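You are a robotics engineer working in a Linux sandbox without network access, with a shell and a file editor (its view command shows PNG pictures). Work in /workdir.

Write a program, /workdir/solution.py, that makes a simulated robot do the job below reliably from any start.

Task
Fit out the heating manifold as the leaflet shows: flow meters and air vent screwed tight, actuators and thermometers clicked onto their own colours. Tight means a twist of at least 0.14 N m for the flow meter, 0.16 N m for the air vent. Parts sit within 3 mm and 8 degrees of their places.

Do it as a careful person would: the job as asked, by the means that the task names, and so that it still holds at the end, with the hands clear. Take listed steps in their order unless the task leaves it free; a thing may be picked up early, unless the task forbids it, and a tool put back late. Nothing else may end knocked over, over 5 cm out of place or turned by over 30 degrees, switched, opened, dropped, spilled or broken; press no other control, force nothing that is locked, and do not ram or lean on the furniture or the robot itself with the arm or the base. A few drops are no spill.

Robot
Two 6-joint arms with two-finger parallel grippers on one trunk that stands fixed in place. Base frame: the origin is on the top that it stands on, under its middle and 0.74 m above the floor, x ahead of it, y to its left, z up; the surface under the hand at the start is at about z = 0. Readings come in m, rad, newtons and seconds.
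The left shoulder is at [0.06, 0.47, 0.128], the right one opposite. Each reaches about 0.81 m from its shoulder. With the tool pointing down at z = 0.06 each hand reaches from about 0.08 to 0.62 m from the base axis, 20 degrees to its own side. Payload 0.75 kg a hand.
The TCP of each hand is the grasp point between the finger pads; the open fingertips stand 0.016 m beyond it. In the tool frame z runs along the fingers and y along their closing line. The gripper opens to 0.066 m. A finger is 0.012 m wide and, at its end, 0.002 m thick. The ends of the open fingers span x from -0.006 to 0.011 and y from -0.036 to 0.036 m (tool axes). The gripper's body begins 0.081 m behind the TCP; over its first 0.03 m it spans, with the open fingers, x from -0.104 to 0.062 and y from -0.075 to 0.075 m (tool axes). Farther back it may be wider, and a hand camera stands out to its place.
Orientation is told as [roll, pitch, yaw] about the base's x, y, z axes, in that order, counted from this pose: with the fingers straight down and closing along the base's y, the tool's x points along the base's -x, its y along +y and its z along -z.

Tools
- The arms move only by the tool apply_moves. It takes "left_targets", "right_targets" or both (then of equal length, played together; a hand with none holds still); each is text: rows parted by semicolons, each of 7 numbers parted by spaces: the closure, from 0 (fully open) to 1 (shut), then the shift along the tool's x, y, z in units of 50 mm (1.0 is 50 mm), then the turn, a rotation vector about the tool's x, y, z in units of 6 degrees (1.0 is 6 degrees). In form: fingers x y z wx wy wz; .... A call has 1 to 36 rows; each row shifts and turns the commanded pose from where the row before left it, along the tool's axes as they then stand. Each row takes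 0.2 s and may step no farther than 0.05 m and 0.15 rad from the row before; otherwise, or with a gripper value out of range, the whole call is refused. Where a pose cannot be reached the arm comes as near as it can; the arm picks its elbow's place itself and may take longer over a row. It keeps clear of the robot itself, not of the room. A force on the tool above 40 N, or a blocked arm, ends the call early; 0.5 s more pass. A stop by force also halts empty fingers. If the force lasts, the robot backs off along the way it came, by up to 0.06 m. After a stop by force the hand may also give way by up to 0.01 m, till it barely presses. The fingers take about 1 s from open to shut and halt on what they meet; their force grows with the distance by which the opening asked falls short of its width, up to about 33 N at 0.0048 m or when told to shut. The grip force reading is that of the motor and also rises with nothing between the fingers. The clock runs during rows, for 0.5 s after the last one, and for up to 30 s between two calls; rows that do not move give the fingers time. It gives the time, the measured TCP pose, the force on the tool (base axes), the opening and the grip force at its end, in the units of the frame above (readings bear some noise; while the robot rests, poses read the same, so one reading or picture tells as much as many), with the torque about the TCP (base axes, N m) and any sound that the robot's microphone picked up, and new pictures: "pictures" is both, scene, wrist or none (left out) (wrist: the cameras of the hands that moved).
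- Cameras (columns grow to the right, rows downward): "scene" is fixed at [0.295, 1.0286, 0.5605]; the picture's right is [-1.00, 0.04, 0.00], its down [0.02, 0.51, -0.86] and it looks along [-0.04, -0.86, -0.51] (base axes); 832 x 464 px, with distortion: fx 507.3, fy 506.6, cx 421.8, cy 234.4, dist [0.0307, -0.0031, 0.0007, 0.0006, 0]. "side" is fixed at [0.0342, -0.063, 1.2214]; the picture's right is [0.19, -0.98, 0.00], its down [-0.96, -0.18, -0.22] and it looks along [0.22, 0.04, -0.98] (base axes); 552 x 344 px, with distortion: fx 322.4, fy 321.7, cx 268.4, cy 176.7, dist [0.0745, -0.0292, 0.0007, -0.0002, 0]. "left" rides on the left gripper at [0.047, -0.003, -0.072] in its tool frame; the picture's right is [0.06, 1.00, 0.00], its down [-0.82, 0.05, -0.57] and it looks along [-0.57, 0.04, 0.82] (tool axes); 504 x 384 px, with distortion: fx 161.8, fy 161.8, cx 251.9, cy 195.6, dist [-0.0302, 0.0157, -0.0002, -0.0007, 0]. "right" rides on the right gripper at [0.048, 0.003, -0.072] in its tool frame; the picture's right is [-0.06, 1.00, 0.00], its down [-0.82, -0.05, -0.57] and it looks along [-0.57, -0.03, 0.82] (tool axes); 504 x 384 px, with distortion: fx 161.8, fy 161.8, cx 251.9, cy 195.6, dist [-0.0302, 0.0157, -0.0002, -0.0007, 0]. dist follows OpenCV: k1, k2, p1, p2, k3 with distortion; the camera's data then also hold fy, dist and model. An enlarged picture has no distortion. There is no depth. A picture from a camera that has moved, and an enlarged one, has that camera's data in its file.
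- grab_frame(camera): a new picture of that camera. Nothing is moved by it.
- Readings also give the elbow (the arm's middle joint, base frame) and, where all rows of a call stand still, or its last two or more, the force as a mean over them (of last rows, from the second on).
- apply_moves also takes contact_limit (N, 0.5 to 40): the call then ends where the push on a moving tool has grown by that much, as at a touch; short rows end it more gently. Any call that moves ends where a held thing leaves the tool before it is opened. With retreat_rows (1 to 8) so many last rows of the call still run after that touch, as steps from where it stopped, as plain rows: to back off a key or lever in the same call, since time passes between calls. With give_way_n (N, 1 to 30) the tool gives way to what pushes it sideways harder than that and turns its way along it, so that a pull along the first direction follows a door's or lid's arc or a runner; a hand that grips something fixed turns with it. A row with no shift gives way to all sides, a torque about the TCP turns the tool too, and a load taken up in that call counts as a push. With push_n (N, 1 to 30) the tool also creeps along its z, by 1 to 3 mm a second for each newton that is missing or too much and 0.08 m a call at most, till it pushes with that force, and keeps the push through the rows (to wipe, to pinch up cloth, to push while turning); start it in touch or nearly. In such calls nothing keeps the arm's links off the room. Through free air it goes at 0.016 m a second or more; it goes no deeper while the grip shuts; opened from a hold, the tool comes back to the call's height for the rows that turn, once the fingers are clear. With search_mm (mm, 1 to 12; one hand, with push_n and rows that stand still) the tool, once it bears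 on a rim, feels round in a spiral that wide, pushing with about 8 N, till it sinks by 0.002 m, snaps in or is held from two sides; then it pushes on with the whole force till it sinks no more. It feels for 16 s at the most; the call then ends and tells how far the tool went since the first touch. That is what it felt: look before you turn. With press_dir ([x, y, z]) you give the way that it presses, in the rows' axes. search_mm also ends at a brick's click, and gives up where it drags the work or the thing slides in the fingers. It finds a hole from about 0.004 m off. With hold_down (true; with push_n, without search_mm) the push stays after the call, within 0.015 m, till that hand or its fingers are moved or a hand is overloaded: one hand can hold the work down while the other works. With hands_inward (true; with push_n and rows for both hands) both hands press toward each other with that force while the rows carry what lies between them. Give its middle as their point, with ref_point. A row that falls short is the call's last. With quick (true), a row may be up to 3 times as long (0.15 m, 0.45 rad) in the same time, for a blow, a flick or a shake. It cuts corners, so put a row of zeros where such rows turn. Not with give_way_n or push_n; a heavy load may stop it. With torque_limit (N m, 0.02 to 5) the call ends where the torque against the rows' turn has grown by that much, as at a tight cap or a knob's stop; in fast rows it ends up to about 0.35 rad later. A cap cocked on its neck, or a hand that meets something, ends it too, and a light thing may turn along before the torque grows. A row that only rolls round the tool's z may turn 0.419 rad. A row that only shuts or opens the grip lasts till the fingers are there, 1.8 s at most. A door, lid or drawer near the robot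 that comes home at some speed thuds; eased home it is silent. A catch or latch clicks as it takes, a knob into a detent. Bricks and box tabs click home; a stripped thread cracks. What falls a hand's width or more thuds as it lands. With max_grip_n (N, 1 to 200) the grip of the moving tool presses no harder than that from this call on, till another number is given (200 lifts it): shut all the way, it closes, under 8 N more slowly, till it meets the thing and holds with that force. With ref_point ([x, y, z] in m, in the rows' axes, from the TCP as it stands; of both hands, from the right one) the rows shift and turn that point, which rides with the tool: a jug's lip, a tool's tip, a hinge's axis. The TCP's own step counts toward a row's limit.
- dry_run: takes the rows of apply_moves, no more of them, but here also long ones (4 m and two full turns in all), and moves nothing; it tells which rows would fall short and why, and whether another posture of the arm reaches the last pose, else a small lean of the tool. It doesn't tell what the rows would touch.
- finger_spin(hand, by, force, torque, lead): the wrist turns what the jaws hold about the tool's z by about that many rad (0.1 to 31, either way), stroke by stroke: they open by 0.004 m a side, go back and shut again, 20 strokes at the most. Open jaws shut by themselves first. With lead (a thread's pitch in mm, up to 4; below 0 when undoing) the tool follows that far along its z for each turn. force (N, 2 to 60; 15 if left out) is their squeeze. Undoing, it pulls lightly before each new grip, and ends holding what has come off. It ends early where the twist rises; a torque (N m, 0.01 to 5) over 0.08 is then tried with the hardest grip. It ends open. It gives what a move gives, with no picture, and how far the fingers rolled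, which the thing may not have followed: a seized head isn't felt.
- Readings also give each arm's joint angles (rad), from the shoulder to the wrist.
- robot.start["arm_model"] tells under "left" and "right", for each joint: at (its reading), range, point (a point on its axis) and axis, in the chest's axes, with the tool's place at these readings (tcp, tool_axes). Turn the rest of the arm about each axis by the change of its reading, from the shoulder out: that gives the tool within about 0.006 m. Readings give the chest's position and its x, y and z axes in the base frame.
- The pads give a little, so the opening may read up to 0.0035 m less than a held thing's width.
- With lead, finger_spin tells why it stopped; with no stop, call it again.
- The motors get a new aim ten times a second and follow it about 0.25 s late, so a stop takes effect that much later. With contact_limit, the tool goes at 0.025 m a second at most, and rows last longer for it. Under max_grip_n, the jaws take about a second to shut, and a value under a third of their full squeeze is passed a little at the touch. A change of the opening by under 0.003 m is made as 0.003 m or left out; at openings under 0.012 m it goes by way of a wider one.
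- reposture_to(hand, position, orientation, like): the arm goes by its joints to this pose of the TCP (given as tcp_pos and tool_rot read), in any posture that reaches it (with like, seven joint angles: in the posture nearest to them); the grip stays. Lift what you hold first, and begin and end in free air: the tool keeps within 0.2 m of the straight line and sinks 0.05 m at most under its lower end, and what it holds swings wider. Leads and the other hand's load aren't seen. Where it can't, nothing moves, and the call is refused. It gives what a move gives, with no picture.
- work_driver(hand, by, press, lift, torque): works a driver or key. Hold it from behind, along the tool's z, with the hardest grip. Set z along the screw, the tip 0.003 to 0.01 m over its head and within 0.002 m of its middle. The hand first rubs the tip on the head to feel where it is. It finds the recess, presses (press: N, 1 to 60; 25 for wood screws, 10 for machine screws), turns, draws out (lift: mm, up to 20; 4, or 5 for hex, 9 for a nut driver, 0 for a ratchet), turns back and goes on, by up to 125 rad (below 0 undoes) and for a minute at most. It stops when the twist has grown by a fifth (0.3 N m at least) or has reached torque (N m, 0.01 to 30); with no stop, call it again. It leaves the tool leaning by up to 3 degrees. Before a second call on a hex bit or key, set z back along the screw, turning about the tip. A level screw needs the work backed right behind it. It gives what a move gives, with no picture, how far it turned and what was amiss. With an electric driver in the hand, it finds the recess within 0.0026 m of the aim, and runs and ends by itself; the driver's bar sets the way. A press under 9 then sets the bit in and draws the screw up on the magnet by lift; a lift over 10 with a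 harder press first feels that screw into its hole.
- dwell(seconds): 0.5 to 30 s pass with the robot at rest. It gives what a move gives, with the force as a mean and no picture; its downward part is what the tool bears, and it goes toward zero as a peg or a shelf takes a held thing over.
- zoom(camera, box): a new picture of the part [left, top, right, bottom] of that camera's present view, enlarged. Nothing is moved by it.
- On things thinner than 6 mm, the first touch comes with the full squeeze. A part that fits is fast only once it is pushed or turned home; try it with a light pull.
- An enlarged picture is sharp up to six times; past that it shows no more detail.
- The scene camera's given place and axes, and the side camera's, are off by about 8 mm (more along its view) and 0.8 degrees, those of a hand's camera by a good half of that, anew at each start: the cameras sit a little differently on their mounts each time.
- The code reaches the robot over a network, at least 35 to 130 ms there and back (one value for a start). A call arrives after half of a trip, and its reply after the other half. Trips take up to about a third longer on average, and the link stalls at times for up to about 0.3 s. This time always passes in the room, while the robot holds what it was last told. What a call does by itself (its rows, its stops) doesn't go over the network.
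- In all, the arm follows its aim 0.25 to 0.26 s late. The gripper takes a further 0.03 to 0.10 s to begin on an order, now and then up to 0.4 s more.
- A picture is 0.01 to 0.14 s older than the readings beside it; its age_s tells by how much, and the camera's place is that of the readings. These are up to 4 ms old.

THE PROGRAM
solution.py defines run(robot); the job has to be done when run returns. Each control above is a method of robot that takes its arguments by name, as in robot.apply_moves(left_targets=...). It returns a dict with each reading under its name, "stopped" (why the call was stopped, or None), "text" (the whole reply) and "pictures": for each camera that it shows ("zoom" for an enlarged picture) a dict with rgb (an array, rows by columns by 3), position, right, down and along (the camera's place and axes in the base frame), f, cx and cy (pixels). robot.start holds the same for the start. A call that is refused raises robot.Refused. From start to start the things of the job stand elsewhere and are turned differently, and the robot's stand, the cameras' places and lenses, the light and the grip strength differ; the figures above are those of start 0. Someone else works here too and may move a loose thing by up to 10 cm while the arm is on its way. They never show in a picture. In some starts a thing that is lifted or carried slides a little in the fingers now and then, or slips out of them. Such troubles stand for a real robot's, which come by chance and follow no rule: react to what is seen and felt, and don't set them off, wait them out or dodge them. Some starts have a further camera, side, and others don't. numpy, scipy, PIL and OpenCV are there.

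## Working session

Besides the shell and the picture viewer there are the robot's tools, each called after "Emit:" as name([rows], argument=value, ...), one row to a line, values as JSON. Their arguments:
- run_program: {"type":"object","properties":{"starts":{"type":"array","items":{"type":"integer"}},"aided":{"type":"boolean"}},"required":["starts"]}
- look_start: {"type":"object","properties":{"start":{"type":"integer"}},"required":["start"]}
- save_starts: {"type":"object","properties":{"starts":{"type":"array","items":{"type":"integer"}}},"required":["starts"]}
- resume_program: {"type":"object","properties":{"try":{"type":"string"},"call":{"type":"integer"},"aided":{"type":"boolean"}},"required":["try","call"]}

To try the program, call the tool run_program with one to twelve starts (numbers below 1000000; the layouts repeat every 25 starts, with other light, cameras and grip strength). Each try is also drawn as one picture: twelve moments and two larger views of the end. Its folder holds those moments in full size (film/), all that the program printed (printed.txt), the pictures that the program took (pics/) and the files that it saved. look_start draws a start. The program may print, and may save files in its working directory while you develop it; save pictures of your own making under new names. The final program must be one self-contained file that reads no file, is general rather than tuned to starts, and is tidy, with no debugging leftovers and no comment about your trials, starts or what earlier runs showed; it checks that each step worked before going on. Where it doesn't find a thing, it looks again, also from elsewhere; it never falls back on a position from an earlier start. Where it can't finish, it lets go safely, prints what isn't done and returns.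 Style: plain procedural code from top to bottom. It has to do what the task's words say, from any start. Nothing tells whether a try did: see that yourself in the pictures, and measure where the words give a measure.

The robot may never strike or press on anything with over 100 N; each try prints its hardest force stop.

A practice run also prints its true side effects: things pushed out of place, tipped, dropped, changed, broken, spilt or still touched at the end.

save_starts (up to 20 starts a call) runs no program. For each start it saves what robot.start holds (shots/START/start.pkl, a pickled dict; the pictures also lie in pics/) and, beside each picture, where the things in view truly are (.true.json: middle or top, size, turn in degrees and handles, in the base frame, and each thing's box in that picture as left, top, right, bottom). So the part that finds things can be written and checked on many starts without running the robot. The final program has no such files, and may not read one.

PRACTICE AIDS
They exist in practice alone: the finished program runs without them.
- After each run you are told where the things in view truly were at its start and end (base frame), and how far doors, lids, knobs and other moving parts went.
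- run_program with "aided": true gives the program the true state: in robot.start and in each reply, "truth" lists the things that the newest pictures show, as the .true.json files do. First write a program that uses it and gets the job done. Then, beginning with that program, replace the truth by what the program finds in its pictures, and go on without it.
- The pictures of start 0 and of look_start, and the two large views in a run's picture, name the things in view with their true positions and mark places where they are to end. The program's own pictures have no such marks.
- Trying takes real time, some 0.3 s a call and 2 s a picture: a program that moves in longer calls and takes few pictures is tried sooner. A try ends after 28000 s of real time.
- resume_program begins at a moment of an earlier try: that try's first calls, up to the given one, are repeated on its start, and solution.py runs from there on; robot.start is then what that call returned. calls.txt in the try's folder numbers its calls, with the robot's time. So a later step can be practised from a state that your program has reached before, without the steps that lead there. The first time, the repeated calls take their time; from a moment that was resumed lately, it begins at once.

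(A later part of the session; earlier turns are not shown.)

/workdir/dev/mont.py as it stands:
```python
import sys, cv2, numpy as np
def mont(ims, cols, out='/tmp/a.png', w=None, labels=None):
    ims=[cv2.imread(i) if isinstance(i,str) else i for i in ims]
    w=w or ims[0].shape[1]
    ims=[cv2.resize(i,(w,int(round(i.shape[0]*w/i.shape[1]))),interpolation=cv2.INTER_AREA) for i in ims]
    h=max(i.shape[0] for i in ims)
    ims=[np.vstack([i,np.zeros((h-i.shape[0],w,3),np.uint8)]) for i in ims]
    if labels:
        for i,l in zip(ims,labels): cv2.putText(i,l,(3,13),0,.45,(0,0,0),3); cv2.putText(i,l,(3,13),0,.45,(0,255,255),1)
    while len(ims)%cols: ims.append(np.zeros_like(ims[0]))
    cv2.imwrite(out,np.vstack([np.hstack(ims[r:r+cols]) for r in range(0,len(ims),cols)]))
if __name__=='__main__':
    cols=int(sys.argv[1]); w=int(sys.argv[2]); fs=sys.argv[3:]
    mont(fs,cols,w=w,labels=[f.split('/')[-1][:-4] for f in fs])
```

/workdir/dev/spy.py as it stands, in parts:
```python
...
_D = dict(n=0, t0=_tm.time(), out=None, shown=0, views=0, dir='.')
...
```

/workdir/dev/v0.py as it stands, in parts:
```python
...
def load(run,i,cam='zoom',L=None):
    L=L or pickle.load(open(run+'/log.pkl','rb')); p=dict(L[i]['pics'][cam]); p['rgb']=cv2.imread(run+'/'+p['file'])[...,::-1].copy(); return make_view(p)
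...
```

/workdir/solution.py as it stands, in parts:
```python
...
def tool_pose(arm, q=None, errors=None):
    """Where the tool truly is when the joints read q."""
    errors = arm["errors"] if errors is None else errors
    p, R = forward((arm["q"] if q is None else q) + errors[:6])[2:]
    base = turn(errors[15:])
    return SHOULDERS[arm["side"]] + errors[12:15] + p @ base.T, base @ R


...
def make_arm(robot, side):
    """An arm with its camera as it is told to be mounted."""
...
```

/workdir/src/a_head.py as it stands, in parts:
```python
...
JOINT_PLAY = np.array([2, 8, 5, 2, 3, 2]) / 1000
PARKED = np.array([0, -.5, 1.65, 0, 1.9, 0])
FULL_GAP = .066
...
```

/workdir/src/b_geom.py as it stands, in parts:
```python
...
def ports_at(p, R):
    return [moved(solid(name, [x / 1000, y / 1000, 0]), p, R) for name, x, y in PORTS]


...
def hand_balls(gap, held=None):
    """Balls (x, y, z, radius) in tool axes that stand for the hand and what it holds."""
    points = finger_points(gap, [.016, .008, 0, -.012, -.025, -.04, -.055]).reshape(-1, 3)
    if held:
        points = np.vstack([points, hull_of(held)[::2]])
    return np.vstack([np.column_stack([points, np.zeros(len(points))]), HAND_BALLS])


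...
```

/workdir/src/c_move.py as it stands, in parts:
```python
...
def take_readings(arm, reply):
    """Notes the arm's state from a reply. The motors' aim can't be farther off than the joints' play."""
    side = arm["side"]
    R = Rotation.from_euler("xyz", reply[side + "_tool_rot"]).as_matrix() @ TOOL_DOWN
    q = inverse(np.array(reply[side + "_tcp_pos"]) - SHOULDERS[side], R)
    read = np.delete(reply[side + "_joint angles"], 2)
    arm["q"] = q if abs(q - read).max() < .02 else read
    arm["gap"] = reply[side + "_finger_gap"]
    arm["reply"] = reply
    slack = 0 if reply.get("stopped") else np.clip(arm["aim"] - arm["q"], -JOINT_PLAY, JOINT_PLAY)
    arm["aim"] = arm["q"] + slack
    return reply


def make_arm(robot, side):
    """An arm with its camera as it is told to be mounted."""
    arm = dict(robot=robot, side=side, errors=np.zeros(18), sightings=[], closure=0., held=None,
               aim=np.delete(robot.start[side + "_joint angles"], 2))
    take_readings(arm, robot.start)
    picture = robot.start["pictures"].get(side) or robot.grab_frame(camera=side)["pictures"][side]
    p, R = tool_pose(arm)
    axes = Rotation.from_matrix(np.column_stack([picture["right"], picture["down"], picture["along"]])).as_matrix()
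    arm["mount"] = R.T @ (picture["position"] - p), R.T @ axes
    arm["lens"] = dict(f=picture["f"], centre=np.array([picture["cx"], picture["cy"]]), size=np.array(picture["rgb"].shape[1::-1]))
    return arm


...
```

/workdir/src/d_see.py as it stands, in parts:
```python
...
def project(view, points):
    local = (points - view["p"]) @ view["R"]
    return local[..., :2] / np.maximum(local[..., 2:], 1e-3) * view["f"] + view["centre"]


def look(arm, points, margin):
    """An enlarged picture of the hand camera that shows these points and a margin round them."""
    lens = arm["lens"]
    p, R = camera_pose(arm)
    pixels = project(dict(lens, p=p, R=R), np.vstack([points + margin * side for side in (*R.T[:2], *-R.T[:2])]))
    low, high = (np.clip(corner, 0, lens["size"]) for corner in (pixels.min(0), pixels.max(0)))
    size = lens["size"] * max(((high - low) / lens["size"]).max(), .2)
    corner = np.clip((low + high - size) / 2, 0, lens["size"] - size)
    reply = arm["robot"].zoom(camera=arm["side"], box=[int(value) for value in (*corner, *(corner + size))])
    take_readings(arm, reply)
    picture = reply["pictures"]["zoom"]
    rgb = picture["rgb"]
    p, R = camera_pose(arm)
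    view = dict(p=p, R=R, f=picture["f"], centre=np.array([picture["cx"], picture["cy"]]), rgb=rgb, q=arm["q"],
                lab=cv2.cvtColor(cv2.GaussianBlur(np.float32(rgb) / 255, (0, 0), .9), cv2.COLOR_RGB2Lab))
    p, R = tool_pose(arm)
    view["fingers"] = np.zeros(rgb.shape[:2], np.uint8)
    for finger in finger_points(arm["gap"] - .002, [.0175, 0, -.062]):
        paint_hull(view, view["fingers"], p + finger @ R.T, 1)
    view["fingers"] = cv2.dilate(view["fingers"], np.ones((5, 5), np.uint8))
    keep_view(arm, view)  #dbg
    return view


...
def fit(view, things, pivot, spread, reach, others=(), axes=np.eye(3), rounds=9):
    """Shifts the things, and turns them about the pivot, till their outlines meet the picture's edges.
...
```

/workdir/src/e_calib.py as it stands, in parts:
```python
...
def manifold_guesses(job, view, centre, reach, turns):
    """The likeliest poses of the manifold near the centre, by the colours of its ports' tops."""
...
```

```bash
        scores[:, max(i - 5, 0):i + 6, max(j - 5, 0):j + 6] = -np.inf
    return guesses


def calibrate(arm):
    """Solves for the arm's errors from all its sightings of the manifold."""
    q, p, R, weights = (np.array(column) for column in zip(*arm["sightings"]))

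    def misfit(errors):
        p_now, R_now = camera_pose(arm, q, errors)
        return np.append(apply(weights, np.hstack([p_now - p, turn_of(R_now @ back(R))])), errors / ERROR_SPREAD)

    result = least_squares(misfit, arm["errors"], x_scale=ERROR_SPREAD, loss="soft_l1", f_scale=2)
    arm["errors"] = result.x
    arm["cov"] = np.linalg.inv(result.jac.T @ result.jac); arm["res"] = result.fun  #dbg


def note_sighting(arm, view, pose, manifold, found):
    """Notes where the camera must have been, if the manifold that seemed at pose was fitted as found."""
    shift, R = found["motion"][:3], turn(found["motion"][3:])
    rigid = manifold[1] @ pose[1].T @ R.T
    p = manifold[0] + rigid @ (R @ (view["p"] - pose[0]) - shift)
    unsteady = np.diag(np.repeat([.0003, .0015], 3) ** 2)
    spread = np.linalg.inv(found["information"] / 4 + np.eye(6)) + unsteady
    arm["sightings"].append((view["q"], p, rigid @ view["R"], np.linalg.cholesky(np.linalg.inv(spread)).T))
    calibrate(arm)


def seek_manifold(job, arm):
    """Looks for the manifold in a wide picture and calibrates on it. Returns whether it was seen."""
    known = job["manifold"]
    centre, reach = (known[0], .034) if known else (np.array([.3, 0, PORT_LEVEL]), .2)
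    spots = np.array([port["foot"] for port in ports_at(*(known or (centre, np.eye(3))))])
    view = look(arm, spots, reach + .01)
    heading = turn_of(known[1])[2] if known else 0
    best = None
    for pose in manifold_guesses(job, view, centre, reach, heading + np.radians(np.arange(-8, 9, 2) if known else np.arange(-24, 25, 2))):
        found = fit(view, ports_at(*pose), view["p"], [.03] * 3 + [.08] * 3, .004, rounds=12)
        if best is None or found["quality"] > best[1]["quality"]:
            best = pose, found
    pose, found = best
    note("seek", arm["side"], found["quality"], found["points"], found["motion"] * 1000); show(view, found["things"], "seek")  #dbg
    if found["quality"] < (.6 if known else .68) or found["points"] < 200:
        return False
    if not known:
        spots = np.array([port["foot"] for port in found["things"]])
        across = spots[:4].mean(0) - spots[4:8].mean(0)
        job["manifold"] = np.append(spots[:8, :2].mean(0), PORT_LEVEL), about(2, np.arctan2(across[1], across[0]))
    note_sighting(arm, view, pose, job["manifold"], found)
    return True


def calibrate_on_manifold(job, arm):
    """Looks at the manifold from postures that differ as much as they can."""
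    take_turn(job, arm)
    tried = []
    while len(arm["sightings"]) < 9:
        if len(tried) == 20:
            raise Trouble("the manifold is not seen well enough")
        if job["manifold"]:
            centre = job["manifold"][0] + SHOULDERS[arm["side"]] * [0, .1, 0]
            q = np.vstack([viewpoints(job, arm, centre, distance, .7) for distance in (.17, .23)])
        else:
            q = viewpoints(job, arm, np.array([.3, 0, PORT_LEVEL]), .33, .5)
        if len(arm["sightings"]):
            merit = np.min([norm((q - other) * [2, 2, 2, 1.5, 1.5, .6]) for other in tried], 0) - .1 * effort(arm, q)
        else:
            across = abs(camera_pose(arm, q)[1][:, 1, 0])
            merit = across - .05 * effort(arm, q) - sum(2 * (norm(q - other) < .5) for other in tried)
        tried.append(q[merit.argmax()])
        travel(job, arm, tried[-1])
        seek_manifold(job, arm)


E
cat > dev/spy.py <<'E'


# ======== dev harness (not in the final file)
import pickle as _pk, time as _tm, os as _os
np.set_printoptions(precision=2, suppress=True, linewidth=220)
_D = dict(n=0, t0=_tm.time(), out=None, shown=0, views=0, dir='.')
def note(*a):
    if _D['out'] is None: _D['out'] = open(_D['dir'] + '/out.txt', 'w')
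    print(f"[{_D['n']}]", *[f'{x:.3f}' if isinstance(x, (float, np.floating)) else x for x in a], file=_D['out'], flush=True)
def show(view, things, tag, others=()):
    img = cv2.resize(view['rgb'][..., ::-1], None, fx=2, fy=2, interpolation=cv2.INTER_CUBIC)
    for c in cv2.findContours(view['fingers'], cv2.RETR_LIST, cv2.CHAIN_APPROX_SIMPLE)[0]: cv2.polylines(img, [c * 2], True, (255, 0, 255), 1)
    for u in project(view, edges_of(view, things, depth_map(view, list(things) + list(others)))[0]): cv2.circle(img, tuple(np.round(((u + .5) * 2 - .5) * 8).astype(int)), 8, (0, 255, 0), -1, cv2.LINE_AA, 3)
    _os.makedirs(_D['dir'] + '/dbg', exist_ok=True); cv2.imwrite(f"{_D['dir']}/dbg/{_D['n']:04d}_{_D['shown'] % 100:02d}{tag.replace(' ', '_')}.jpg", img); _D['shown'] += 1
def keep_view(arm, view):
    view['n'] = _D['n']
    with open(_D['dir'] + '/views.pkl', 'ab') as f: _pk.dump(dict({k: v for k, v in view.items() if k not in ('rgb', 'lab', 'fingers')}, side=arm['side'], gap=arm['gap'], errors=arm['errors'], held=arm['held']), f)
def save_job(job, name):
    j = dict(job, arms=[{k: v for k, v in a.items() if k not in ('robot', 'reply')} for a in job['arms']]); j.pop('robot', None)
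    _pk.dump(j, open(f"{_D['dir']}/job_{name}.pkl", 'wb')); note('saved', name)
def load_job(robot, path):
    job = _pk.load(open(path, 'rb'))
    for a in job['arms']:
        a['robot'] = robot; take_readings(a, robot.start)
    return job
class Spy:
    def __init__(s, robot):
        s.r = robot; s.start = robot.start; s.Refused = robot.Refused; s.f = open('calls.pkl', 'wb'); _pk.dump(('start', {}, robot.start), s.f); s.f.flush()
    def __getattr__(s, name):
        def call(**k):
            r = getattr(s.r, name)(**k); _D['n'] += 1; _D['truth'] = r.get('truth', _D.get('truth'))
            d = dict(r, pictures={c: dict(p, rgb=cv2.imencode('.png', p['rgb'], [16, 1])[1]) for c, p in r.get('pictures', {}).items()})
            _pk.dump((name, k, d), s.f); s.f.flush()
            extra = [l for l in r['text'].split('\n') if not l.startswith(('left_', 'right_', 'time_s', 'chest', 'left joints', 'right joints')) and l.strip()]
            if name != 'zoom' and (extra or r['stopped']): note('   >', name, {a: b for a, b in k.items() if 'targets' not in a}, ' | '.join(extra)[:400])
            return r
        return call
_run = run
def run(robot):
    try: _run(Spy(robot) if not hasattr(robot, 'replay') else robot)
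    finally: note('real s', _tm.time() - _D['t0'], 'cpu', _tm.process_time())
E
cat > dev/build.py <<'E'
"""build.py [final | experiment file]: joins src/*.py into solution.py"""
import sys, glob
text=''.join(open(f).read() for f in sorted(glob.glob('/workdir/src/*.py')))
if sys.argv[1:]==['final']:
    text=''.join(l for l in text.splitlines(True) if '#dbg' not in l).rstrip()+'\n'
else:
    for f in sys.argv[1:]: text+='\n'+open(f).read()
    text+=open('/workdir/dev/spy.py').read()
open('/workdir/solution.py','w').write(text)
E
cat > dev/x1.py <<'E'
def run(robot):
    job = dict(arms=[make_arm(robot, side) for side in SHOULDERS], manifold=None, parts=[], wood=np.array([.23, .38, 5.1]),
               furniture=[box([.8, 0, 0], [.25, .35, .26]), box([.3, 0, 0], [.5, .9, .09])])
    for arm in job['arms']:
        calibrate_on_manifold(job, arm)
        note(job['manifold'][0] * 1000, 'errors', arm['errors'] * 1000); note('sd', np.sqrt(np.diag(arm['cov'])) * 1000, 'rms', arm['res'][:-18].std())
    for arm in job['arms']:
        take_turn(job, arm)
        s = np.sign(SHOULDERS[arm['side']][1])
        for x, y in [(.14, .08), (.12, .26), (.3, .33), (.5, .1), (.52, .33), (.5, .56), (.28, .6)]:
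            target = np.array([x, y * s, 0]); q = viewpoints(job, arm, target, .28, .5)
            if not len(q): note('none', x, y); continue
            travel(job, arm, q[effort(arm, q).argmin()]); view = look(arm, target, .22); note('survey', view['n'])
    save_job(job, 'cal')
    if FINGERS:
        left, right = job['arms']
        travel(job, right, joints_for(right, np.array([.25, -.12, .3]), about(0, 1.35) @ TOOL_DOWN @ about(2, 0)))
        for yaw, g in ((0, 0), (-1.57, 0), (-1.57, .066)):
            travel(job, left, joints_for(left, np.array([.26, .1, .28]), about(2, yaw) @ TOOL_DOWN)); set_fingers(left, g)
            p, R = tool_pose(left); view = look(right, p + [0, 0, .07], .11); note('finger', view['n'], p * 1000)
            _pk.dump((p, R, left['gap'], view), open(f'finger{view["n"]}.pkl', 'wb'))
FINGERS = True
E
python3 dev/build.py dev/x1.py; python3 -c "import solution"
```

```text
(no output)
```

Emit:
run_program(starts=[6])

```text
start 6: the program crashed; ended at 7 s after 4 calls; force stops 0; side effects: none; picture: runs/009_start6/film.png
truly, at the start (base frame, m): locking collar middle [0.58, 0.292, 0.007], turned -27.0 degrees; locking collar middle [0.144, 0.094, 0.007], turned 155.0 degrees; locking collar middle [0.437, -0.101, 0.007], turned 55.0 degrees; locking collar middle [0.385, 0.309, 0.007], turned -166.0 degrees; valve insert middle [0.182, -0.423, 0.016], turned -73.0 degrees; valve insert middle [0.145, -0.213, 0.016], turned -12.0 degrees; valve insert middle [0.414, -0.433, 0.016], turned -152.0 degrees; valve insert middle [0.079, -0.166, 0.016], turned -34.0 degrees; yellow actuator middle [0.102, -0.327, 0.02], turned 111.0 degrees; blue actuator middle [0.44, -0.517, 0.02], turned -57.0 degrees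; green actuator middle [0.392, -0.368, 0.02], turned 102.0 degrees; orange actuator middle [0.132, -0.622, 0.02], turned 68.0 degrees; flow meter middle [0.532, 0.186, 0.011], turned 12.0 degrees; flow meter middle [0.106, 0.268, 0.011], turned 135.0 degrees; flow meter middle [0.432, 0.176, 0.011], turned 67.0 degrees; flow meter middle [0.279, 0.412, 0.011], turned 109.0 degrees
truly, at the end (base frame, m): locking collar middle [0.58, 0.292, 0.007], turned -27.0 degrees; locking collar middle [0.144, 0.094, 0.007], turned 155.0 degrees; locking collar middle [0.437, -0.101, 0.007], turned 55.0 degrees; locking collar middle [0.385, 0.309, 0.007], turned -166.0 degrees; valve insert middle [0.182, -0.423, 0.016], turned -73.0 degrees; valve insert middle [0.145, -0.213, 0.016], turned -12.0 degrees; valve insert middle [0.414, -0.433, 0.016], turned -152.0 degrees; valve insert middle [0.079, -0.166, 0.016], turned -34.0 degrees; yellow actuator middle [0.102, -0.327, 0.02], turned 111.0 degrees; blue actuator middle [0.44, -0.517, 0.02], turned -57.0 degrees; green actuator middle [0.392, -0.368, 0.02], turned 102.0 degrees; orange actuator middle [0.132, -0.622, 0.02], turned 68.0 degrees; flow meter middle [0.532, 0.186, 0.011], turned 12.0 degrees; flow meter middle [0.106, 0.268, 0.011], turned 135.0 degrees; flow meter middle [0.432, 0.176, 0.011], turned 67.0 degrees; flow meter middle [0.279, 0.412, 0.011], turned 109.0 degrees
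Traceback (most recent call last):
  File "solution.py", line 845, in run
    try: _run(Spy(robot) if not hasattr(robot, 'replay') else robot)
         ~~~~^^^^^^^^^^^^^^^^^^^^^^^^^^^^^^^^^^^^^^^^^^^^^^^^^^^^^^^
  File "solution.py", line 788, in run
    calibrate_on_manifold(job, arm)
    ~~~~~~~~~~~~~~~~~~~~~^^^^^^^^^^
  File "solution.py", line 780, in calibrate_on_manifold
    seek_manifold(job, arm)
    ~~~~~~~~~~~~~^^^^^^^^^^
  File "solution.py", line 742, in seek_manifold
    view = look(arm, spots, reach + .01)
  File "solution.py", line 486, in look
    take_readings(arm, reply)
    ~~~~~~~~~~~~~^^^^^^^^^^^^
  File "solution.py", line 351, in take_readings
    R = Rotation.from_euler("xyz", reply[side + "_tool_rot"]).as_matrix() @ TOOL_DOWN
                                   ~~~~~^^^^^^^^^^^^^^^^^^^^
KeyError: 'left_tool_rot'
```

```bash
cd /workdir; python3 - <<'E'
import re
f='src/d_see.py'; s=open(f).read()
s=s.replace('''    take_readings(arm, reply)
    picture = reply["pictures"]["zoom"]''','''    picture = reply["pictures"]["zoom"]''')
open(f,'w').write(s)
f='dev/spy.py'; s=open(f).read()
s=s.replace("r['text'].split","r.get('text','').split").replace("(extra or r['stopped'])","(extra or r.get('stopped'))")
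open(f,'w').write(s)
E
python3 dev/build.py dev/x1.py
```

```text
(no output)
```

Emit:
run_program(starts=[6])

```text
start 6: the program crashed; ended at 87 s after 94 calls; force stops 0; side effects: none; picture: runs/010_start6/film.png
truly, at the start (base frame, m): locking collar middle [0.58, 0.292, 0.007], turned -27.0 degrees; locking collar middle [0.144, 0.094, 0.007], turned 155.0 degrees; locking collar middle [0.437, -0.101, 0.007], turned 55.0 degrees; locking collar middle [0.385, 0.309, 0.007], turned -166.0 degrees; valve insert middle [0.182, -0.423, 0.016], turned -73.0 degrees; valve insert middle [0.145, -0.213, 0.016], turned -12.0 degrees; valve insert middle [0.414, -0.433, 0.016], turned -152.0 degrees; valve insert middle [0.079, -0.166, 0.016], turned -34.0 degrees; yellow actuator middle [0.102, -0.327, 0.02], turned 111.0 degrees; blue actuator middle [0.44, -0.517, 0.02], turned -57.0 degrees; green actuator middle [0.392, -0.368, 0.02], turned 102.0 degrees; orange actuator middle [0.132, -0.622, 0.02], turned 68.0 degrees; flow meter middle [0.532, 0.186, 0.011], turned 12.0 degrees; flow meter middle [0.106, 0.268, 0.011], turned 135.0 degrees; flow meter middle [0.432, 0.176, 0.011], turned 67.0 degrees; flow meter middle [0.279, 0.412, 0.011], turned 109.0 degrees
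truly, at the end (base frame, m): locking collar middle [0.58, 0.292, 0.007], turned -27.0 degrees; locking collar middle [0.144, 0.094, 0.007], turned 155.0 degrees; locking collar middle [0.437, -0.101, 0.007], turned 55.0 degrees; locking collar middle [0.385, 0.309, 0.007], turned -166.0 degrees; valve insert middle [0.182, -0.423, 0.016], turned -73.0 degrees; valve insert middle [0.145, -0.213, 0.016], turned -12.0 degrees; valve insert middle [0.414, -0.433, 0.016], turned -152.0 degrees; valve insert middle [0.079, -0.166, 0.016], turned -34.0 degrees; yellow actuator middle [0.102, -0.327, 0.02], turned 111.0 degrees; blue actuator middle [0.44, -0.517, 0.02], turned -57.0 degrees; green actuator middle [0.392, -0.368, 0.02], turned 102.0 degrees; orange actuator middle [0.132, -0.622, 0.02], turned 68.0 degrees; flow meter middle [0.532, 0.186, 0.011], turned 12.0 degrees; flow meter middle [0.106, 0.268, 0.011], turned 135.0 degrees; flow meter middle [0.432, 0.176, 0.011], turned 67.0 degrees; flow meter middle [0.279, 0.412, 0.011], turned 109.0 degrees
Traceback (most recent call last):
  File "solution.py", line 844, in run
    try: _run(Spy(robot) if not hasattr(robot, 'replay') else robot)
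         ~~~~^^^^^^^^^^^^^^^^^^^^^^^^^^^^^^^^^^^^^^^^^^^^^^^^^^^^^^^
  File "solution.py", line 787, in run
    calibrate_on_manifold(job, arm)
    ~~~~~~~~~~~~~~~~~~~~~^^^^^^^^^^
  File "solution.py", line 766, in calibrate_on_manifold
    raise Trouble("the manifold is not seen well enough")
<run_path>.Trouble: the manifold is not seen well enough
```

```bash
cd /workdir; cat $(ls -d runs/*|tail -1)/out.txt | cut -c1-250
```

```text
[0] seek left 0.000 0 [0. 0. 0. 0. 0. 0.]
[0] seek left 0.000 0 [0. 0. 0. 0. 0. 0.]
[0] seek left 0.000 0 [0. 0. 0. 0. 0. 0.]
[0] seek left 0.000 0 [0. 0. 0. 0. 0. 0.]
[0] seek left 0.000 0 [0. 0. 0. 0. 0. 0.]
[0] seek left 0.000 0 [0. 0. 0. 0. 0. 0.]
[0] seek left 0.000 0 [0. 0. 0. 0. 0. 0.]
[0] seek left 0.000 0 [0. 0. 0. 0. 0. 0.]
[0] seek left 0.000 0 [0. 0. 0. 0. 0. 0.]
[0] seek left 0.000 0 [0. 0. 0. 0. 0. 0.]
[0] seek left 0.000 0 [0. 0. 0. 0. 0. 0.]
[0] seek left 0.000 0 [0. 0. 0. 0. 0. 0.]
[0] seek left 0.000 0 [0. 0. 0. 0. 0. 0.]
[0] seek left 0.000 0 [0. 0. 0. 0. 0. 0.]
[0] seek left 0.000 0 [0. 0. 0. 0. 0. 0.]
[0] seek left 0.000 0 [0. 0. 0. 0. 0. 0.]
[0] seek left 0.000 0 [0. 0. 0. 0. 0. 0.]
[0] seek left 0.000 0 [0. 0. 0. 0. 0. 0.]
[0] seek left 0.000 0 [0. 0. 0. 0. 0. 0.]
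[0] seek left 0.000 0 [0. 0. 0. 0. 0. 0.]
[0] real s 70.105 cpu 12.346
```

```bash
cd /workdir; sed -i "s/if not hasattr(robot, 'replay') else robot/if type(robot).__name__ != 'Replay' else robot/" dev/spy.py; python3 dev/mont.py 4 480 $(ls runs/010_start6/dbg/* | head -8)
```

```text
(no output)
```

View /tmp/a.png

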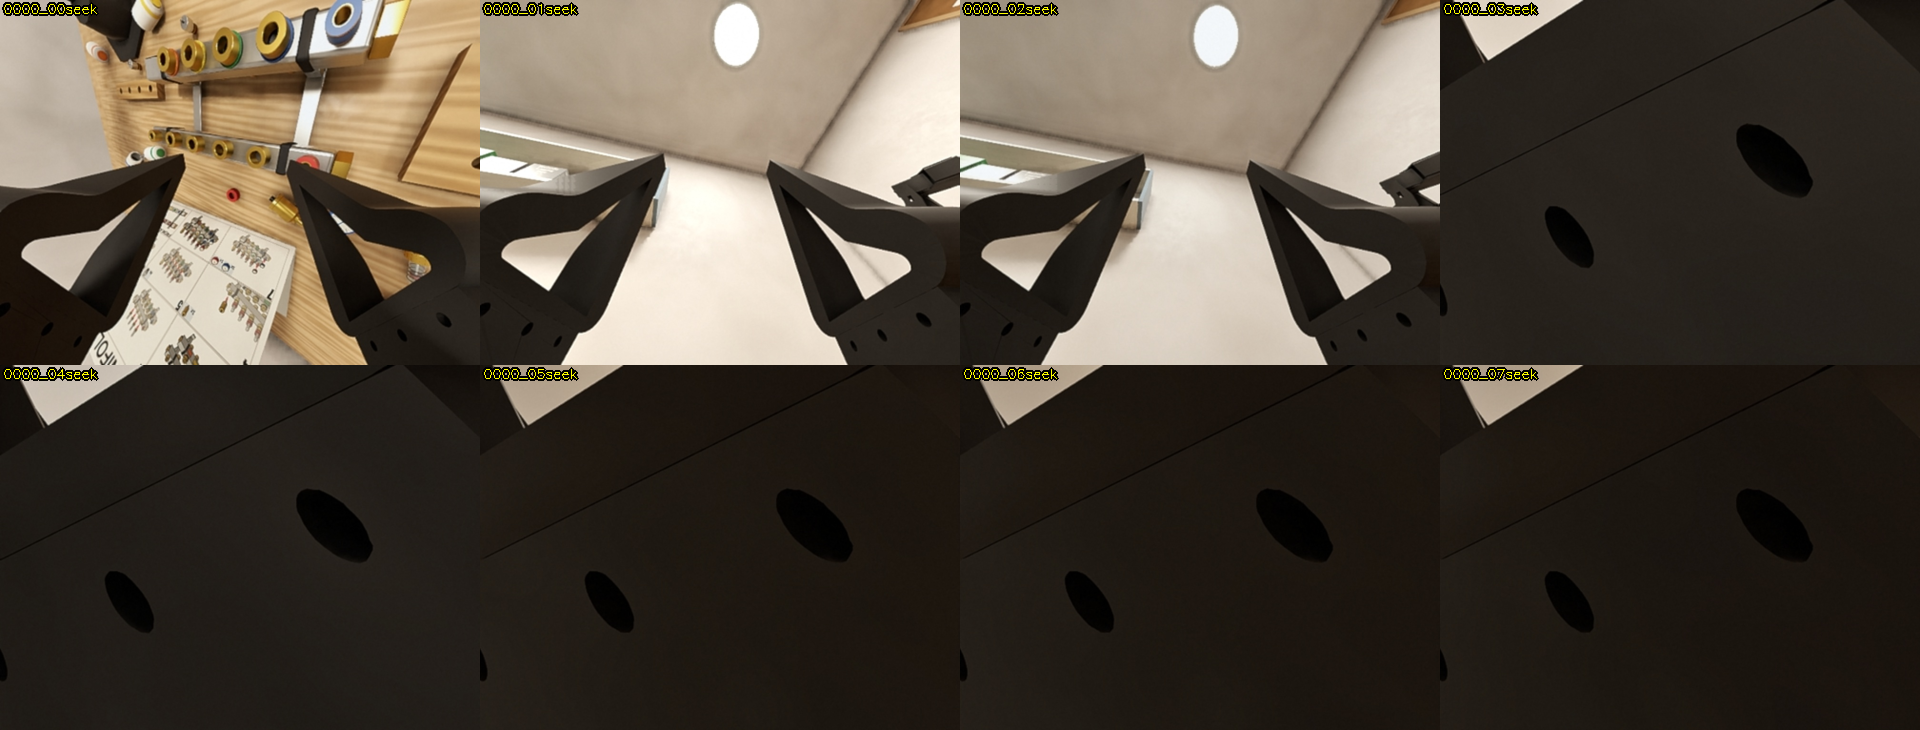

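```bash
cd /workdir; head -12 runs/010_start6/calls.txt | cut -c1-300; python3 - <<'E'
import pickle, numpy as np
from solution import *
class Rb: pass
r=Rb(); r.start=pickle.load(open('shots/6/start.pkl','rb'))
a=make_arm(r,'left'); print(a['q'],r.start['left_joint angles'],tool_pose(a)[0],r.start['left_tcp_pos'],a['mount'],a['lens'])
f=open('runs/010_start6/views.pkl','rb')
for i in range(3): v=pickle.load(f); print(v['q'],v['p'],v['f'],v['centre'])
E
```

```text
1 2.4 s apply_moves
2 4.5 s apply_moves
3 6.3 s apply_moves
4 6.4 s zoom
5 9.7 s apply_moves
6 15.9 s apply_moves
7 16.0 s zoom
8 17.3 s apply_moves
9 18.1 s apply_moves
10 18.2 s zoom
11 19.6 s apply_moves
12 20.4 s apply_moves
[0.96 0.72 0.36 0.   2.08 0.95] [0.962, 0.719, 0.0, 0.356, 0.0, 2.082, 0.955] [0.35 0.88 0.26] [0.3477, 0.057, 0.2571] (array([ 0.05, -0.83, -0.06]), array([[ 0.05, -0.82, -0.57],
       [ 1.  ,  0.02,  0.05],
       [-0.03, -0.58,  0.82]])) {'f': 161.8, 'centre': array([251.9, 195.6]), 'size': array([504, 384])}
[0.84 0.34 1.4  0.64 1.12 0.62] [ 0.24  0.21 -0.25] 159.6 [251.2 194.6]
[ 1.21  0.55  1.74  3.06  2.19 -1.03] [-0.04  1.68  0.19] 159.6 [251.2 194.6]
[ 1.21  0.55  1.74  3.05  2.19 -1.06] [-0.01  1.69  0.19] 159.6 [251.2 194.6]
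```

```bash
cd /workdir; python3 - <<'E'
f='src/c_move.py'; s=open(f).read()
s=s.replace('''    read = np.delete(reply[side + "_joint angles"], 2)
    arm["q"] = q if abs(q - read).max() < .02 else read
''','''    read = np.delete(reply[side + "_joint angles"], 2) * (LEFT_SIGNS if side == "left" else 1)
    arm["q"] = q if abs(q - read).max() < .02 else read
''')
s=s.replace('''    slack = 0 if reply.get("stopped") else''','''    slack = 0 if reply.get("stopped") or arm["aim"] is None else''')
s=s.replace('''closure=0., held=None,
               aim=np.delete(robot.start[side + "_joint angles"], 2))''','''closure=0., held=None, aim=None)''')
open(f,'w').write(s)
f='src/a_head.py'; s=open(f).read()
s=s.replace('PARKED =','LEFT_SIGNS = np.array([-1, 1, 1, -1, 1, -1])\nPARKED =')
open(f,'w').write(s)
E
python3 dev/build.py dev/x1.py
```

```text
(no output)
```

Emit:
run_program(starts=[6])

```text
start 6: the program ran to its end; ended at 192 s after 95 calls; force stops 0; side effects: none; picture: runs/011_start6/film.png
truly, at the start (base frame, m): locking collar middle [0.58, 0.292, 0.007], turned -27.0 degrees; locking collar middle [0.144, 0.094, 0.007], turned 155.0 degrees; locking collar middle [0.437, -0.101, 0.007], turned 55.0 degrees; locking collar middle [0.385, 0.309, 0.007], turned -166.0 degrees; valve insert middle [0.182, -0.423, 0.016], turned -73.0 degrees; valve insert middle [0.145, -0.213, 0.016], turned -12.0 degrees; valve insert middle [0.414, -0.433, 0.016], turned -152.0 degrees; valve insert middle [0.079, -0.166, 0.016], turned -34.0 degrees; yellow actuator middle [0.102, -0.327, 0.02], turned 111.0 degrees; blue actuator middle [0.44, -0.517, 0.02], turned -57.0 degrees; green actuator middle [0.392, -0.368, 0.02], turned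 102.0 degrees; orange actuator middle [0.132, -0.622, 0.02], turned 68.0 degrees; flow meter middle [0.532, 0.186, 0.011], turned 12.0 degrees; flow meter middle [0.106, 0.268, 0.011], turned 135.0 degrees; flow meter middle [0.432, 0.176, 0.011], turned 67.0 degrees; flow meter middle [0.279, 0.412, 0.011], turned 109.0 degrees
truly, at the end (base frame, m): locking collar middle [0.58, 0.292, 0.007], turned -27.0 degrees; locking collar middle [0.144, 0.094, 0.007], turned 155.0 degrees; locking collar middle [0.437, -0.101, 0.007], turned 55.0 degrees; locking collar middle [0.385, 0.309, 0.007], turned -166.0 degrees; valve insert middle [0.182, -0.423, 0.016], turned -73.0 degrees; valve insert middle [0.145, -0.213, 0.016], turned -12.0 degrees; valve insert middle [0.414, -0.433, 0.016], turned -152.0 degrees; valve insert middle [0.079, -0.166, 0.016], turned -34.0 degrees; yellow actuator middle [0.102, -0.327, 0.02], turned 111.0 degrees; blue actuator middle [0.44, -0.517, 0.02], turned -57.0 degrees; green actuator middle [0.392, -0.368, 0.02], turned 102.0 degrees; orange actuator middle [0.132, -0.622, 0.02], turned 68.0 degrees; flow meter middle [0.532, 0.186, 0.011], turned 12.0 degrees; flow meter middle [0.106, 0.268, 0.011], turned 135.0 degrees; flow meter middle [0.432, 0.176, 0.011], turned 67.0 degrees; flow meter middle [0.279, 0.412, 0.011], turned 109.0 degrees
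```

```bash
cd /workdir; cat $(ls -d runs/*|tail -1)/out.txt | cut -c1-250
```

```text
[3] seek left 0.810 313 [  2.94  15.47   2.2  -38.09   2.02 -19.84]
[5] seek left 0.886 525 [-0.33 -2.98 -3.1  -2.52  6.04  6.08]
[7] seek left 0.838 434 [  0.86   2.63   0.08 -12.12  -0.31  -2.73]
[10] seek left 0.857 404 [ 0.33 -2.35  0.3   1.73  2.4  -1.02]
[12] seek left 0.858 506 [-0.55 -1.9  -0.21 -1.04 -1.48 -0.7 ]
[15] seek left 0.833 505 [-0.04 -2.21 -0.15  2.03  1.34 -1.09]
[17] seek left 0.859 374 [-2.67 -2.87  0.46  6.27 -3.66  0.74]
[20] seek left 0.882 409 [ 0.27 -0.53 -0.14  2.26  2.41 -0.36]
[22] seek left 0.797 482 [ 1.78 -1.62 -0.01  2.07  0.88 -1.18]
[22] [ 270.57 -115.52   90.  ] errors [ 10.17  -2.12   0.81  13.95  37.1   21.4    0.37   2.45   1.28   1.69  -1.36  -0.18  -4.84 -20.97  -2.47  -2.89  -0.66   0.01]
[22] sd [3.89 5.57 2.24 1.17 1.63 8.88 0.28 0.51 0.45 1.61 1.49 7.92 1.95 1.03 1.28 4.49 3.3  1.  ] rms 0.332
[26] seek right 0.440 452 [ 15.91   2.31   4.   -19.48  82.69  18.55]
[28] seek right 0.356 541 [ 9.37 -6.21  1.12 30.78 42.51 -1.52]
[30] seek right 0.569 448 [10.38 -9.06 -6.34 45.95 38.91 21.08]
[32] seek right 0.310 542 [1.97 0.41 0.11 2.32 6.49 1.33]
[34] seek right 0.548 427 [ 7.66  0.48 -4.65 15.62 35.89  2.65]
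[36] seek right 0.770 427 [22.96 -9.81 -5.58 44.98 97.11  6.46]
[39] seek right 0.805 283 [ 4.6  -5.5  -0.56 16.87 24.53 -0.88]
[41] seek right 0.831 490 [ 0.23  2.26 -0.07 -1.5  -3.03  0.02]
[43] seek right 0.798 456 [-2.85  1.43 -0.06  2.3  -3.2  -1.79]
[45] seek right 0.831 472 [-2.06  1.45  0.46  5.11 -3.2  -2.1 ]
[47] seek right 0.801 472 [ 3.14 -1.6   1.2   3.7   7.44 -0.65]
[49] seek right 0.837 521 [ 0.21  1.63  0.03  1.77 -0.16  0.53]
[51] seek right 0.869 591 [ 0.48  1.52 -0.31  0.97  3.17  0.09]
[54] seek right 0.838 416 [ 0.64  0.43  0.81 -2.99  3.74  0.74]
[54] [ 270.57 -115.52   90.  ] errors [  42.84    0.49   -0.71 -103.92  -24.11  -60.71   -1.81   -0.69   -0.87    4.03   -2.66   -0.62   -4.37  -15.13   -2.42   -7.09   -4.67    0.04]
[54] sd [3.86 4.44 1.99 1.12 1.71 8.86 0.3  0.52 0.44 1.75 1.36 7.94 1.3  0.93 1.06 3.26 3.67 1.  ] rms 0.381
[58] survey 58
[60] survey 60
[62] survey 62
[64] survey 64
[66] survey 66
[68] survey 68
[70] survey 70
[73] survey 73
[75] survey 75
[77] survey 77
[79] survey 79
[81] survey 81
[83] survey 83
[85] survey 85
[85] saved cal
[89] finger 89 [253.97  93.76 277.36]
[92] finger 92 [261.95 100.9  277.56]
[95] finger 95 [262.14 101.31 280.69]
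[95] real s 134.763 cpu 15.538
```

```bash
cd /workdir; cat > dev/rp.py <<'E'
import sys, glob, pickle; sys.path[:0]=['/workdir/dev']
from mont import mont
_t=''.join(open(f).read() for f in sorted(glob.glob('/workdir/src/*.py')))
if 'def run(' not in _t: _t+='\ndef run(robot): pass\n'
open('/tmp/sol_dev.py','w').write(_t+open('/workdir/dev/spy.py').read())
exec(compile(open('/tmp/sol_dev.py').read(),'/tmp/sol_dev.py','exec'))
_D['dir']='/tmp/rp'; _os.makedirs('/tmp/rp',exist_ok=True); D=_D
def stream(path):
    f=open(path,'rb')
    while True:
        try: yield pickle.load(f)
        except EOFError: return
def rdir(n): return glob.glob(f'/workdir/runs/{n}*')[-1]
def dec(p): return dict(p,rgb=cv2.imdecode(p['rgb'],1)) if p['rgb'].ndim<3 else p
def load(run):
    run=rdir(run); calls=list(stream(run+'/calls.pkl')); views={v['n']:v for v in stream(run+'/views.pkl')}
    class R0: start=calls[0][2]
    def view(n,errors=None):
        v=views[n]; arm=make_arm(R0,v['side']) if 'pictures' in R0.start and v['side'] in R0.start['pictures'] else dict(v['arm'])
        arm.update(q=v['q'],gap=v['gap'],errors=v['errors'] if errors is None else errors[v['side']],held=v['held'])
        class R1:
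            def zoom(**k): return dict(pictures=dict(zoom=dec(calls[n][2]['pictures']['zoom'])))
        arm['robot']=R1; D['n']=n; return arm,look(arm,np.zeros(3),.1)
    return calls,views,view
class Replay:
    """feeds logged replies to the program, whatever it asks"""
    def __init__(s,run): s.calls=list(stream(rdir(run)+'/calls.pkl')); s.start=s.calls[0][2]; s.Refused=ValueError; D['n']=0
    def __getattr__(s,name):
        def call(**k):
            D['n']+=1; nm,kk,r=s.calls[D['n']]; assert nm==name,(D['n'],nm,name)
            return dict(r,pictures={c:dec(p) for c,p in r['pictures'].items()})
        return call
def keep_view(arm,view): view['n']=D['n']
def dbg(pattern,cols=3,w=600,run=None):
    fs=sorted(sum([glob.glob((rdir(run) if run else '/tmp/rp')+'/dbg/'+p) for p in pattern.split()],[])); mont(fs,cols,w=w,labels=[f.split('/')[-1][:-4] for f in fs])
E
cat > /tmp/t.py <<'E'
from rp import *
calls,views,view=load('011'); job=pickle.load(open(rdir('011')+'/job_cal.pkl','rb'))
for n in (26,28,30,32,34,36,39):
    arm,v=view(n); out=[]
    for pose in manifold_guesses(job,v,job['manifold'][0],.034,np.radians(np.arange(-8,9,2))):
        r=[]
        for reach in (.004,.008):
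            f=fit(v,ports_at(*pose),v['p'],[.03]*3+[.08]*3,reach,rounds=6); f2=fit(v,f['things'],v['p'],[.03]*3+[.08]*3,reach,rounds=6); f3=fit(v,f2['things'],v['p'],[.03]*3+[.08]*3,.004,rounds=8)
            r+=[f['quality'],f2['quality'],f3['quality']]
        print(n,(pose[0]-job['manifold'][0])[:2]*1000,np.array(r))
ims=[]
for n in (89,92,95):
    p,R,gap,v=pickle.load(open(rdir('011')+f'/finger{n}.pkl','rb')); im=cv2.resize(np.uint8(255*(v['rgb'][...,::-1]/255)**.6),None,fx=2,fy=2,interpolation=cv2.INTER_CUBIC)
    for b in hand_balls(gap):
        P=p+R@b[:3]; u=project(v,P)*2; cv2.circle(im,tuple(np.int32(u)),max(2,int(2*b[3]*v['f']/((P-v['p'])@v['R'][:,2]))),(0,255,0),1)
    ims.append(im)
mont(ims,3,w=660)
E
PYTHONPATH=dev python3 /tmp/t.py
```

```text
Traceback (most recent call last):
  File "/tmp/t.py", line 1, in <module>
    from rp import *
  File "/workdir/dev/rp.py", line 2, in <module>
    from mont import mont
  File "/workdir/dev/mont.py", line 1, in <module>
    import sys, cv2, numpy as np
ModuleNotFoundError: No module named 'cv2'
```

View /tmp/a.png

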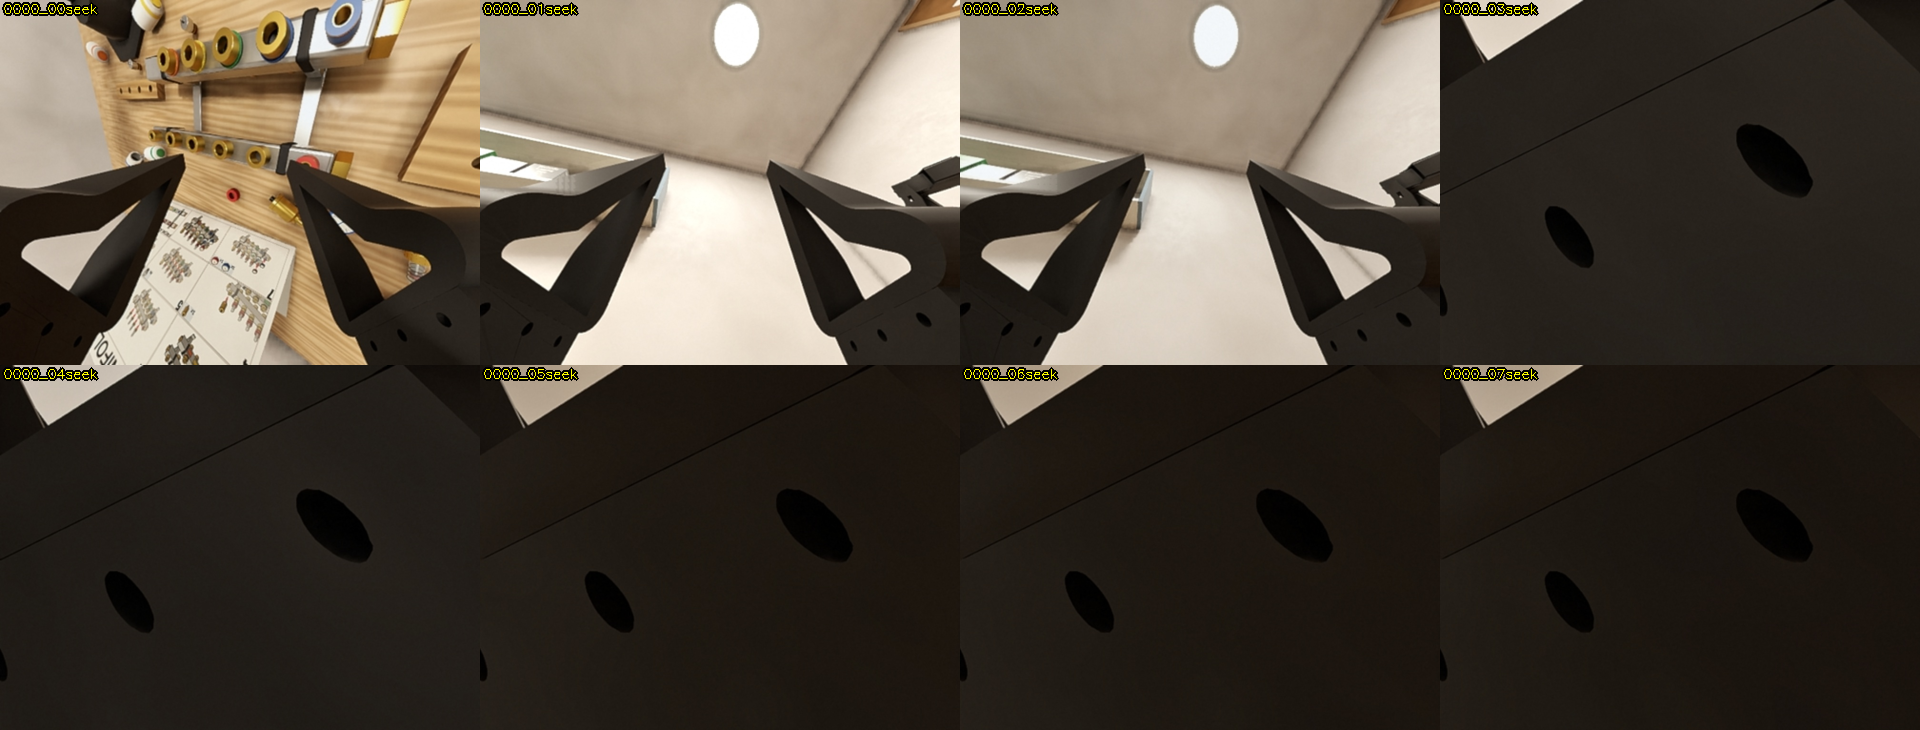

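```bash
cd /workdir; cat > py <<'E'
#!/bin/sh
PYTHONPATH=/workdir/dev:$PYTHONPATH exec python3 "$@"
E
chmod +x py; ./py /tmp/t.py
```

```text
26 [-8. 24.] [0.25 0.33 0.41 0.32 0.8  0.81]
26 [-16. -32.] [0.23 0.26 0.29 0.24 0.26 0.33]
26 [-10.  12.] [0.23 0.23 0.22 0.19 0.32 0.33]
28 [-20.  10.] [0.29 0.32 0.41 0.33 0.41 0.55]
28 [-32.   8.] [0.2  0.2  0.23 0.21 0.26 0.26]
28 [-8. 12.] [0.21 0.24 0.26 0.23 0.23 0.31]
30 [-10.   6.] [0.55 0.56 0.69 0.66 0.78 0.78]
30 [-12.  -6.] [0.23 0.26 0.27 0.25 0.26 0.26]
30 [-22.   6.] [0.24 0.24 0.3  0.26 0.32 0.32]
32 [-10. -10.] [0.29 0.34 0.35 0.32 0.35 0.44]
32 [-22. -12.] [0.16 0.18 0.21 0.17 0.22 0.25]
32 [-18.   2.] [0.16 0.19 0.22 0.18 0.27 0.31]
34 [-2.  6.] [0.38 0.42 0.5  0.42 0.5  0.69]
34 [-2. -6.] [0.23 0.23 0.24 0.24 0.25 0.27]
34 [-2. 18.] [0.33 0.33 0.36 0.35 0.39 0.44]
36 [-10.  18.] [0.56 0.66 0.83 0.65 0.83 0.83]
36 [-14. -34.] [0.43 0.51 0.59 0.49 0.5  0.59]
36 [-10.  30.] [0.27 0.29 0.29 0.28 0.36 0.48]
39 [2. 6.] [0.68 0.8  0.8  0.78 0.8  0.8 ]
39 [-10.   4.] [0.31 0.4  0.42 0.41 0.51 0.58]
39 [14. 12.] [0.22 0.3  0.29 0.21 0.31 0.29]
```

View /tmp/a.png

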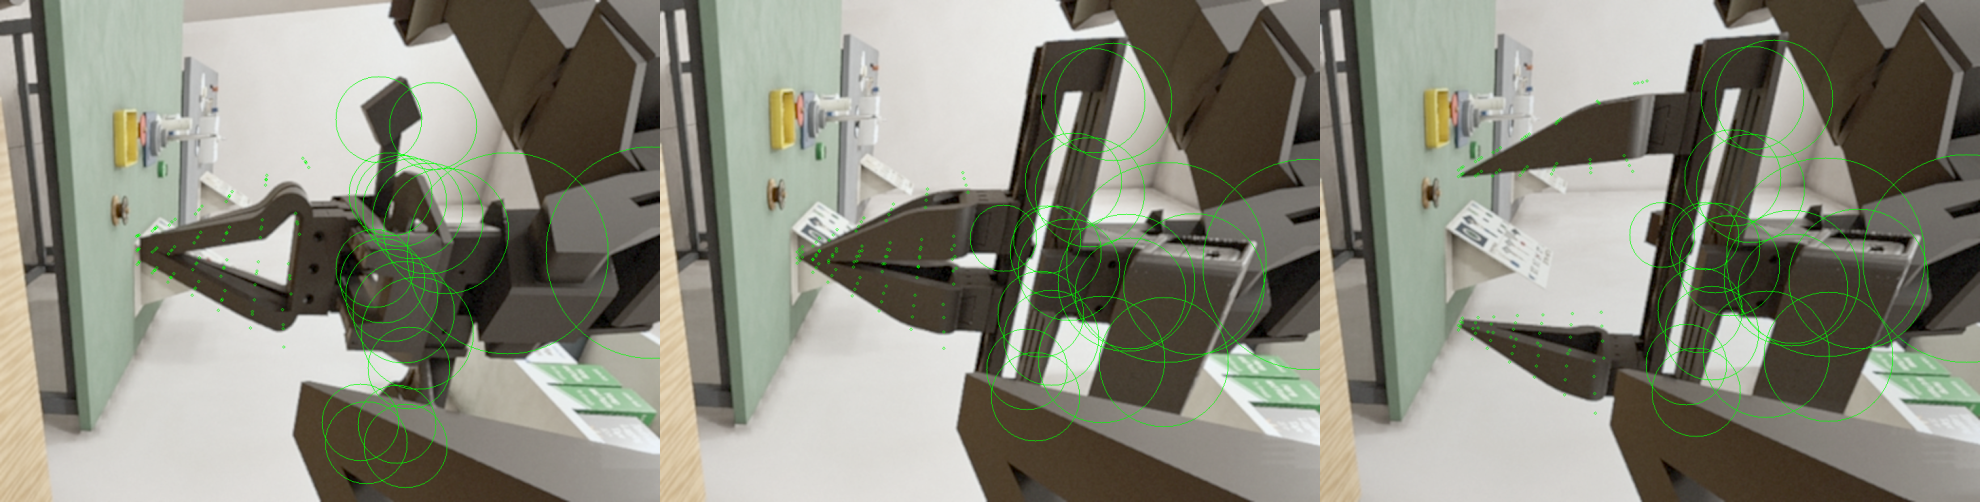

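```bash
cd /workdir; cat > /tmp/t.py <<'E'
from rp import *
ims=[]
for n,ax in ((89,0),(92,1),(95,1)):
    p,R,gap,v=pickle.load(open(rdir('011')+f'/finger{n}.pkl','rb')); print(gap,(v['p']-p)@R*1000)
    z,a=np.meshgrid(np.arange(25,-95,-.2),np.arange(70,-70,-.2)); P=np.zeros(z.shape+(3,)); P[...,2]=z; P[...,ax]=a
    if ax==1: P[...,0]=np.interp(-z,[-16,55],[-3,-26])
    im=cv2.remap(np.uint8(255*(v['rgb'][...,::-1]/255)**.5),*np.float32(project(v,p+P/1000@R.T)).transpose(2,0,1),cv2.INTER_CUBIC)
    for zz in range(20,-95,-10):
        for aa in range(-60,70,10): cv2.circle(im,((25-zz)*5,(70-aa)*5),3 if zz*aa==0 else 1,(0,0,255),-1)
    ims.append(im)
mont(ims,3)
E
./py /tmp/t.py
```

```text
0.0 [  50.1  -281.06  -41.47]
0.0 [-287.76  -60.86  -40.68]
0.066 [-288.48  -60.83  -35.72]
```

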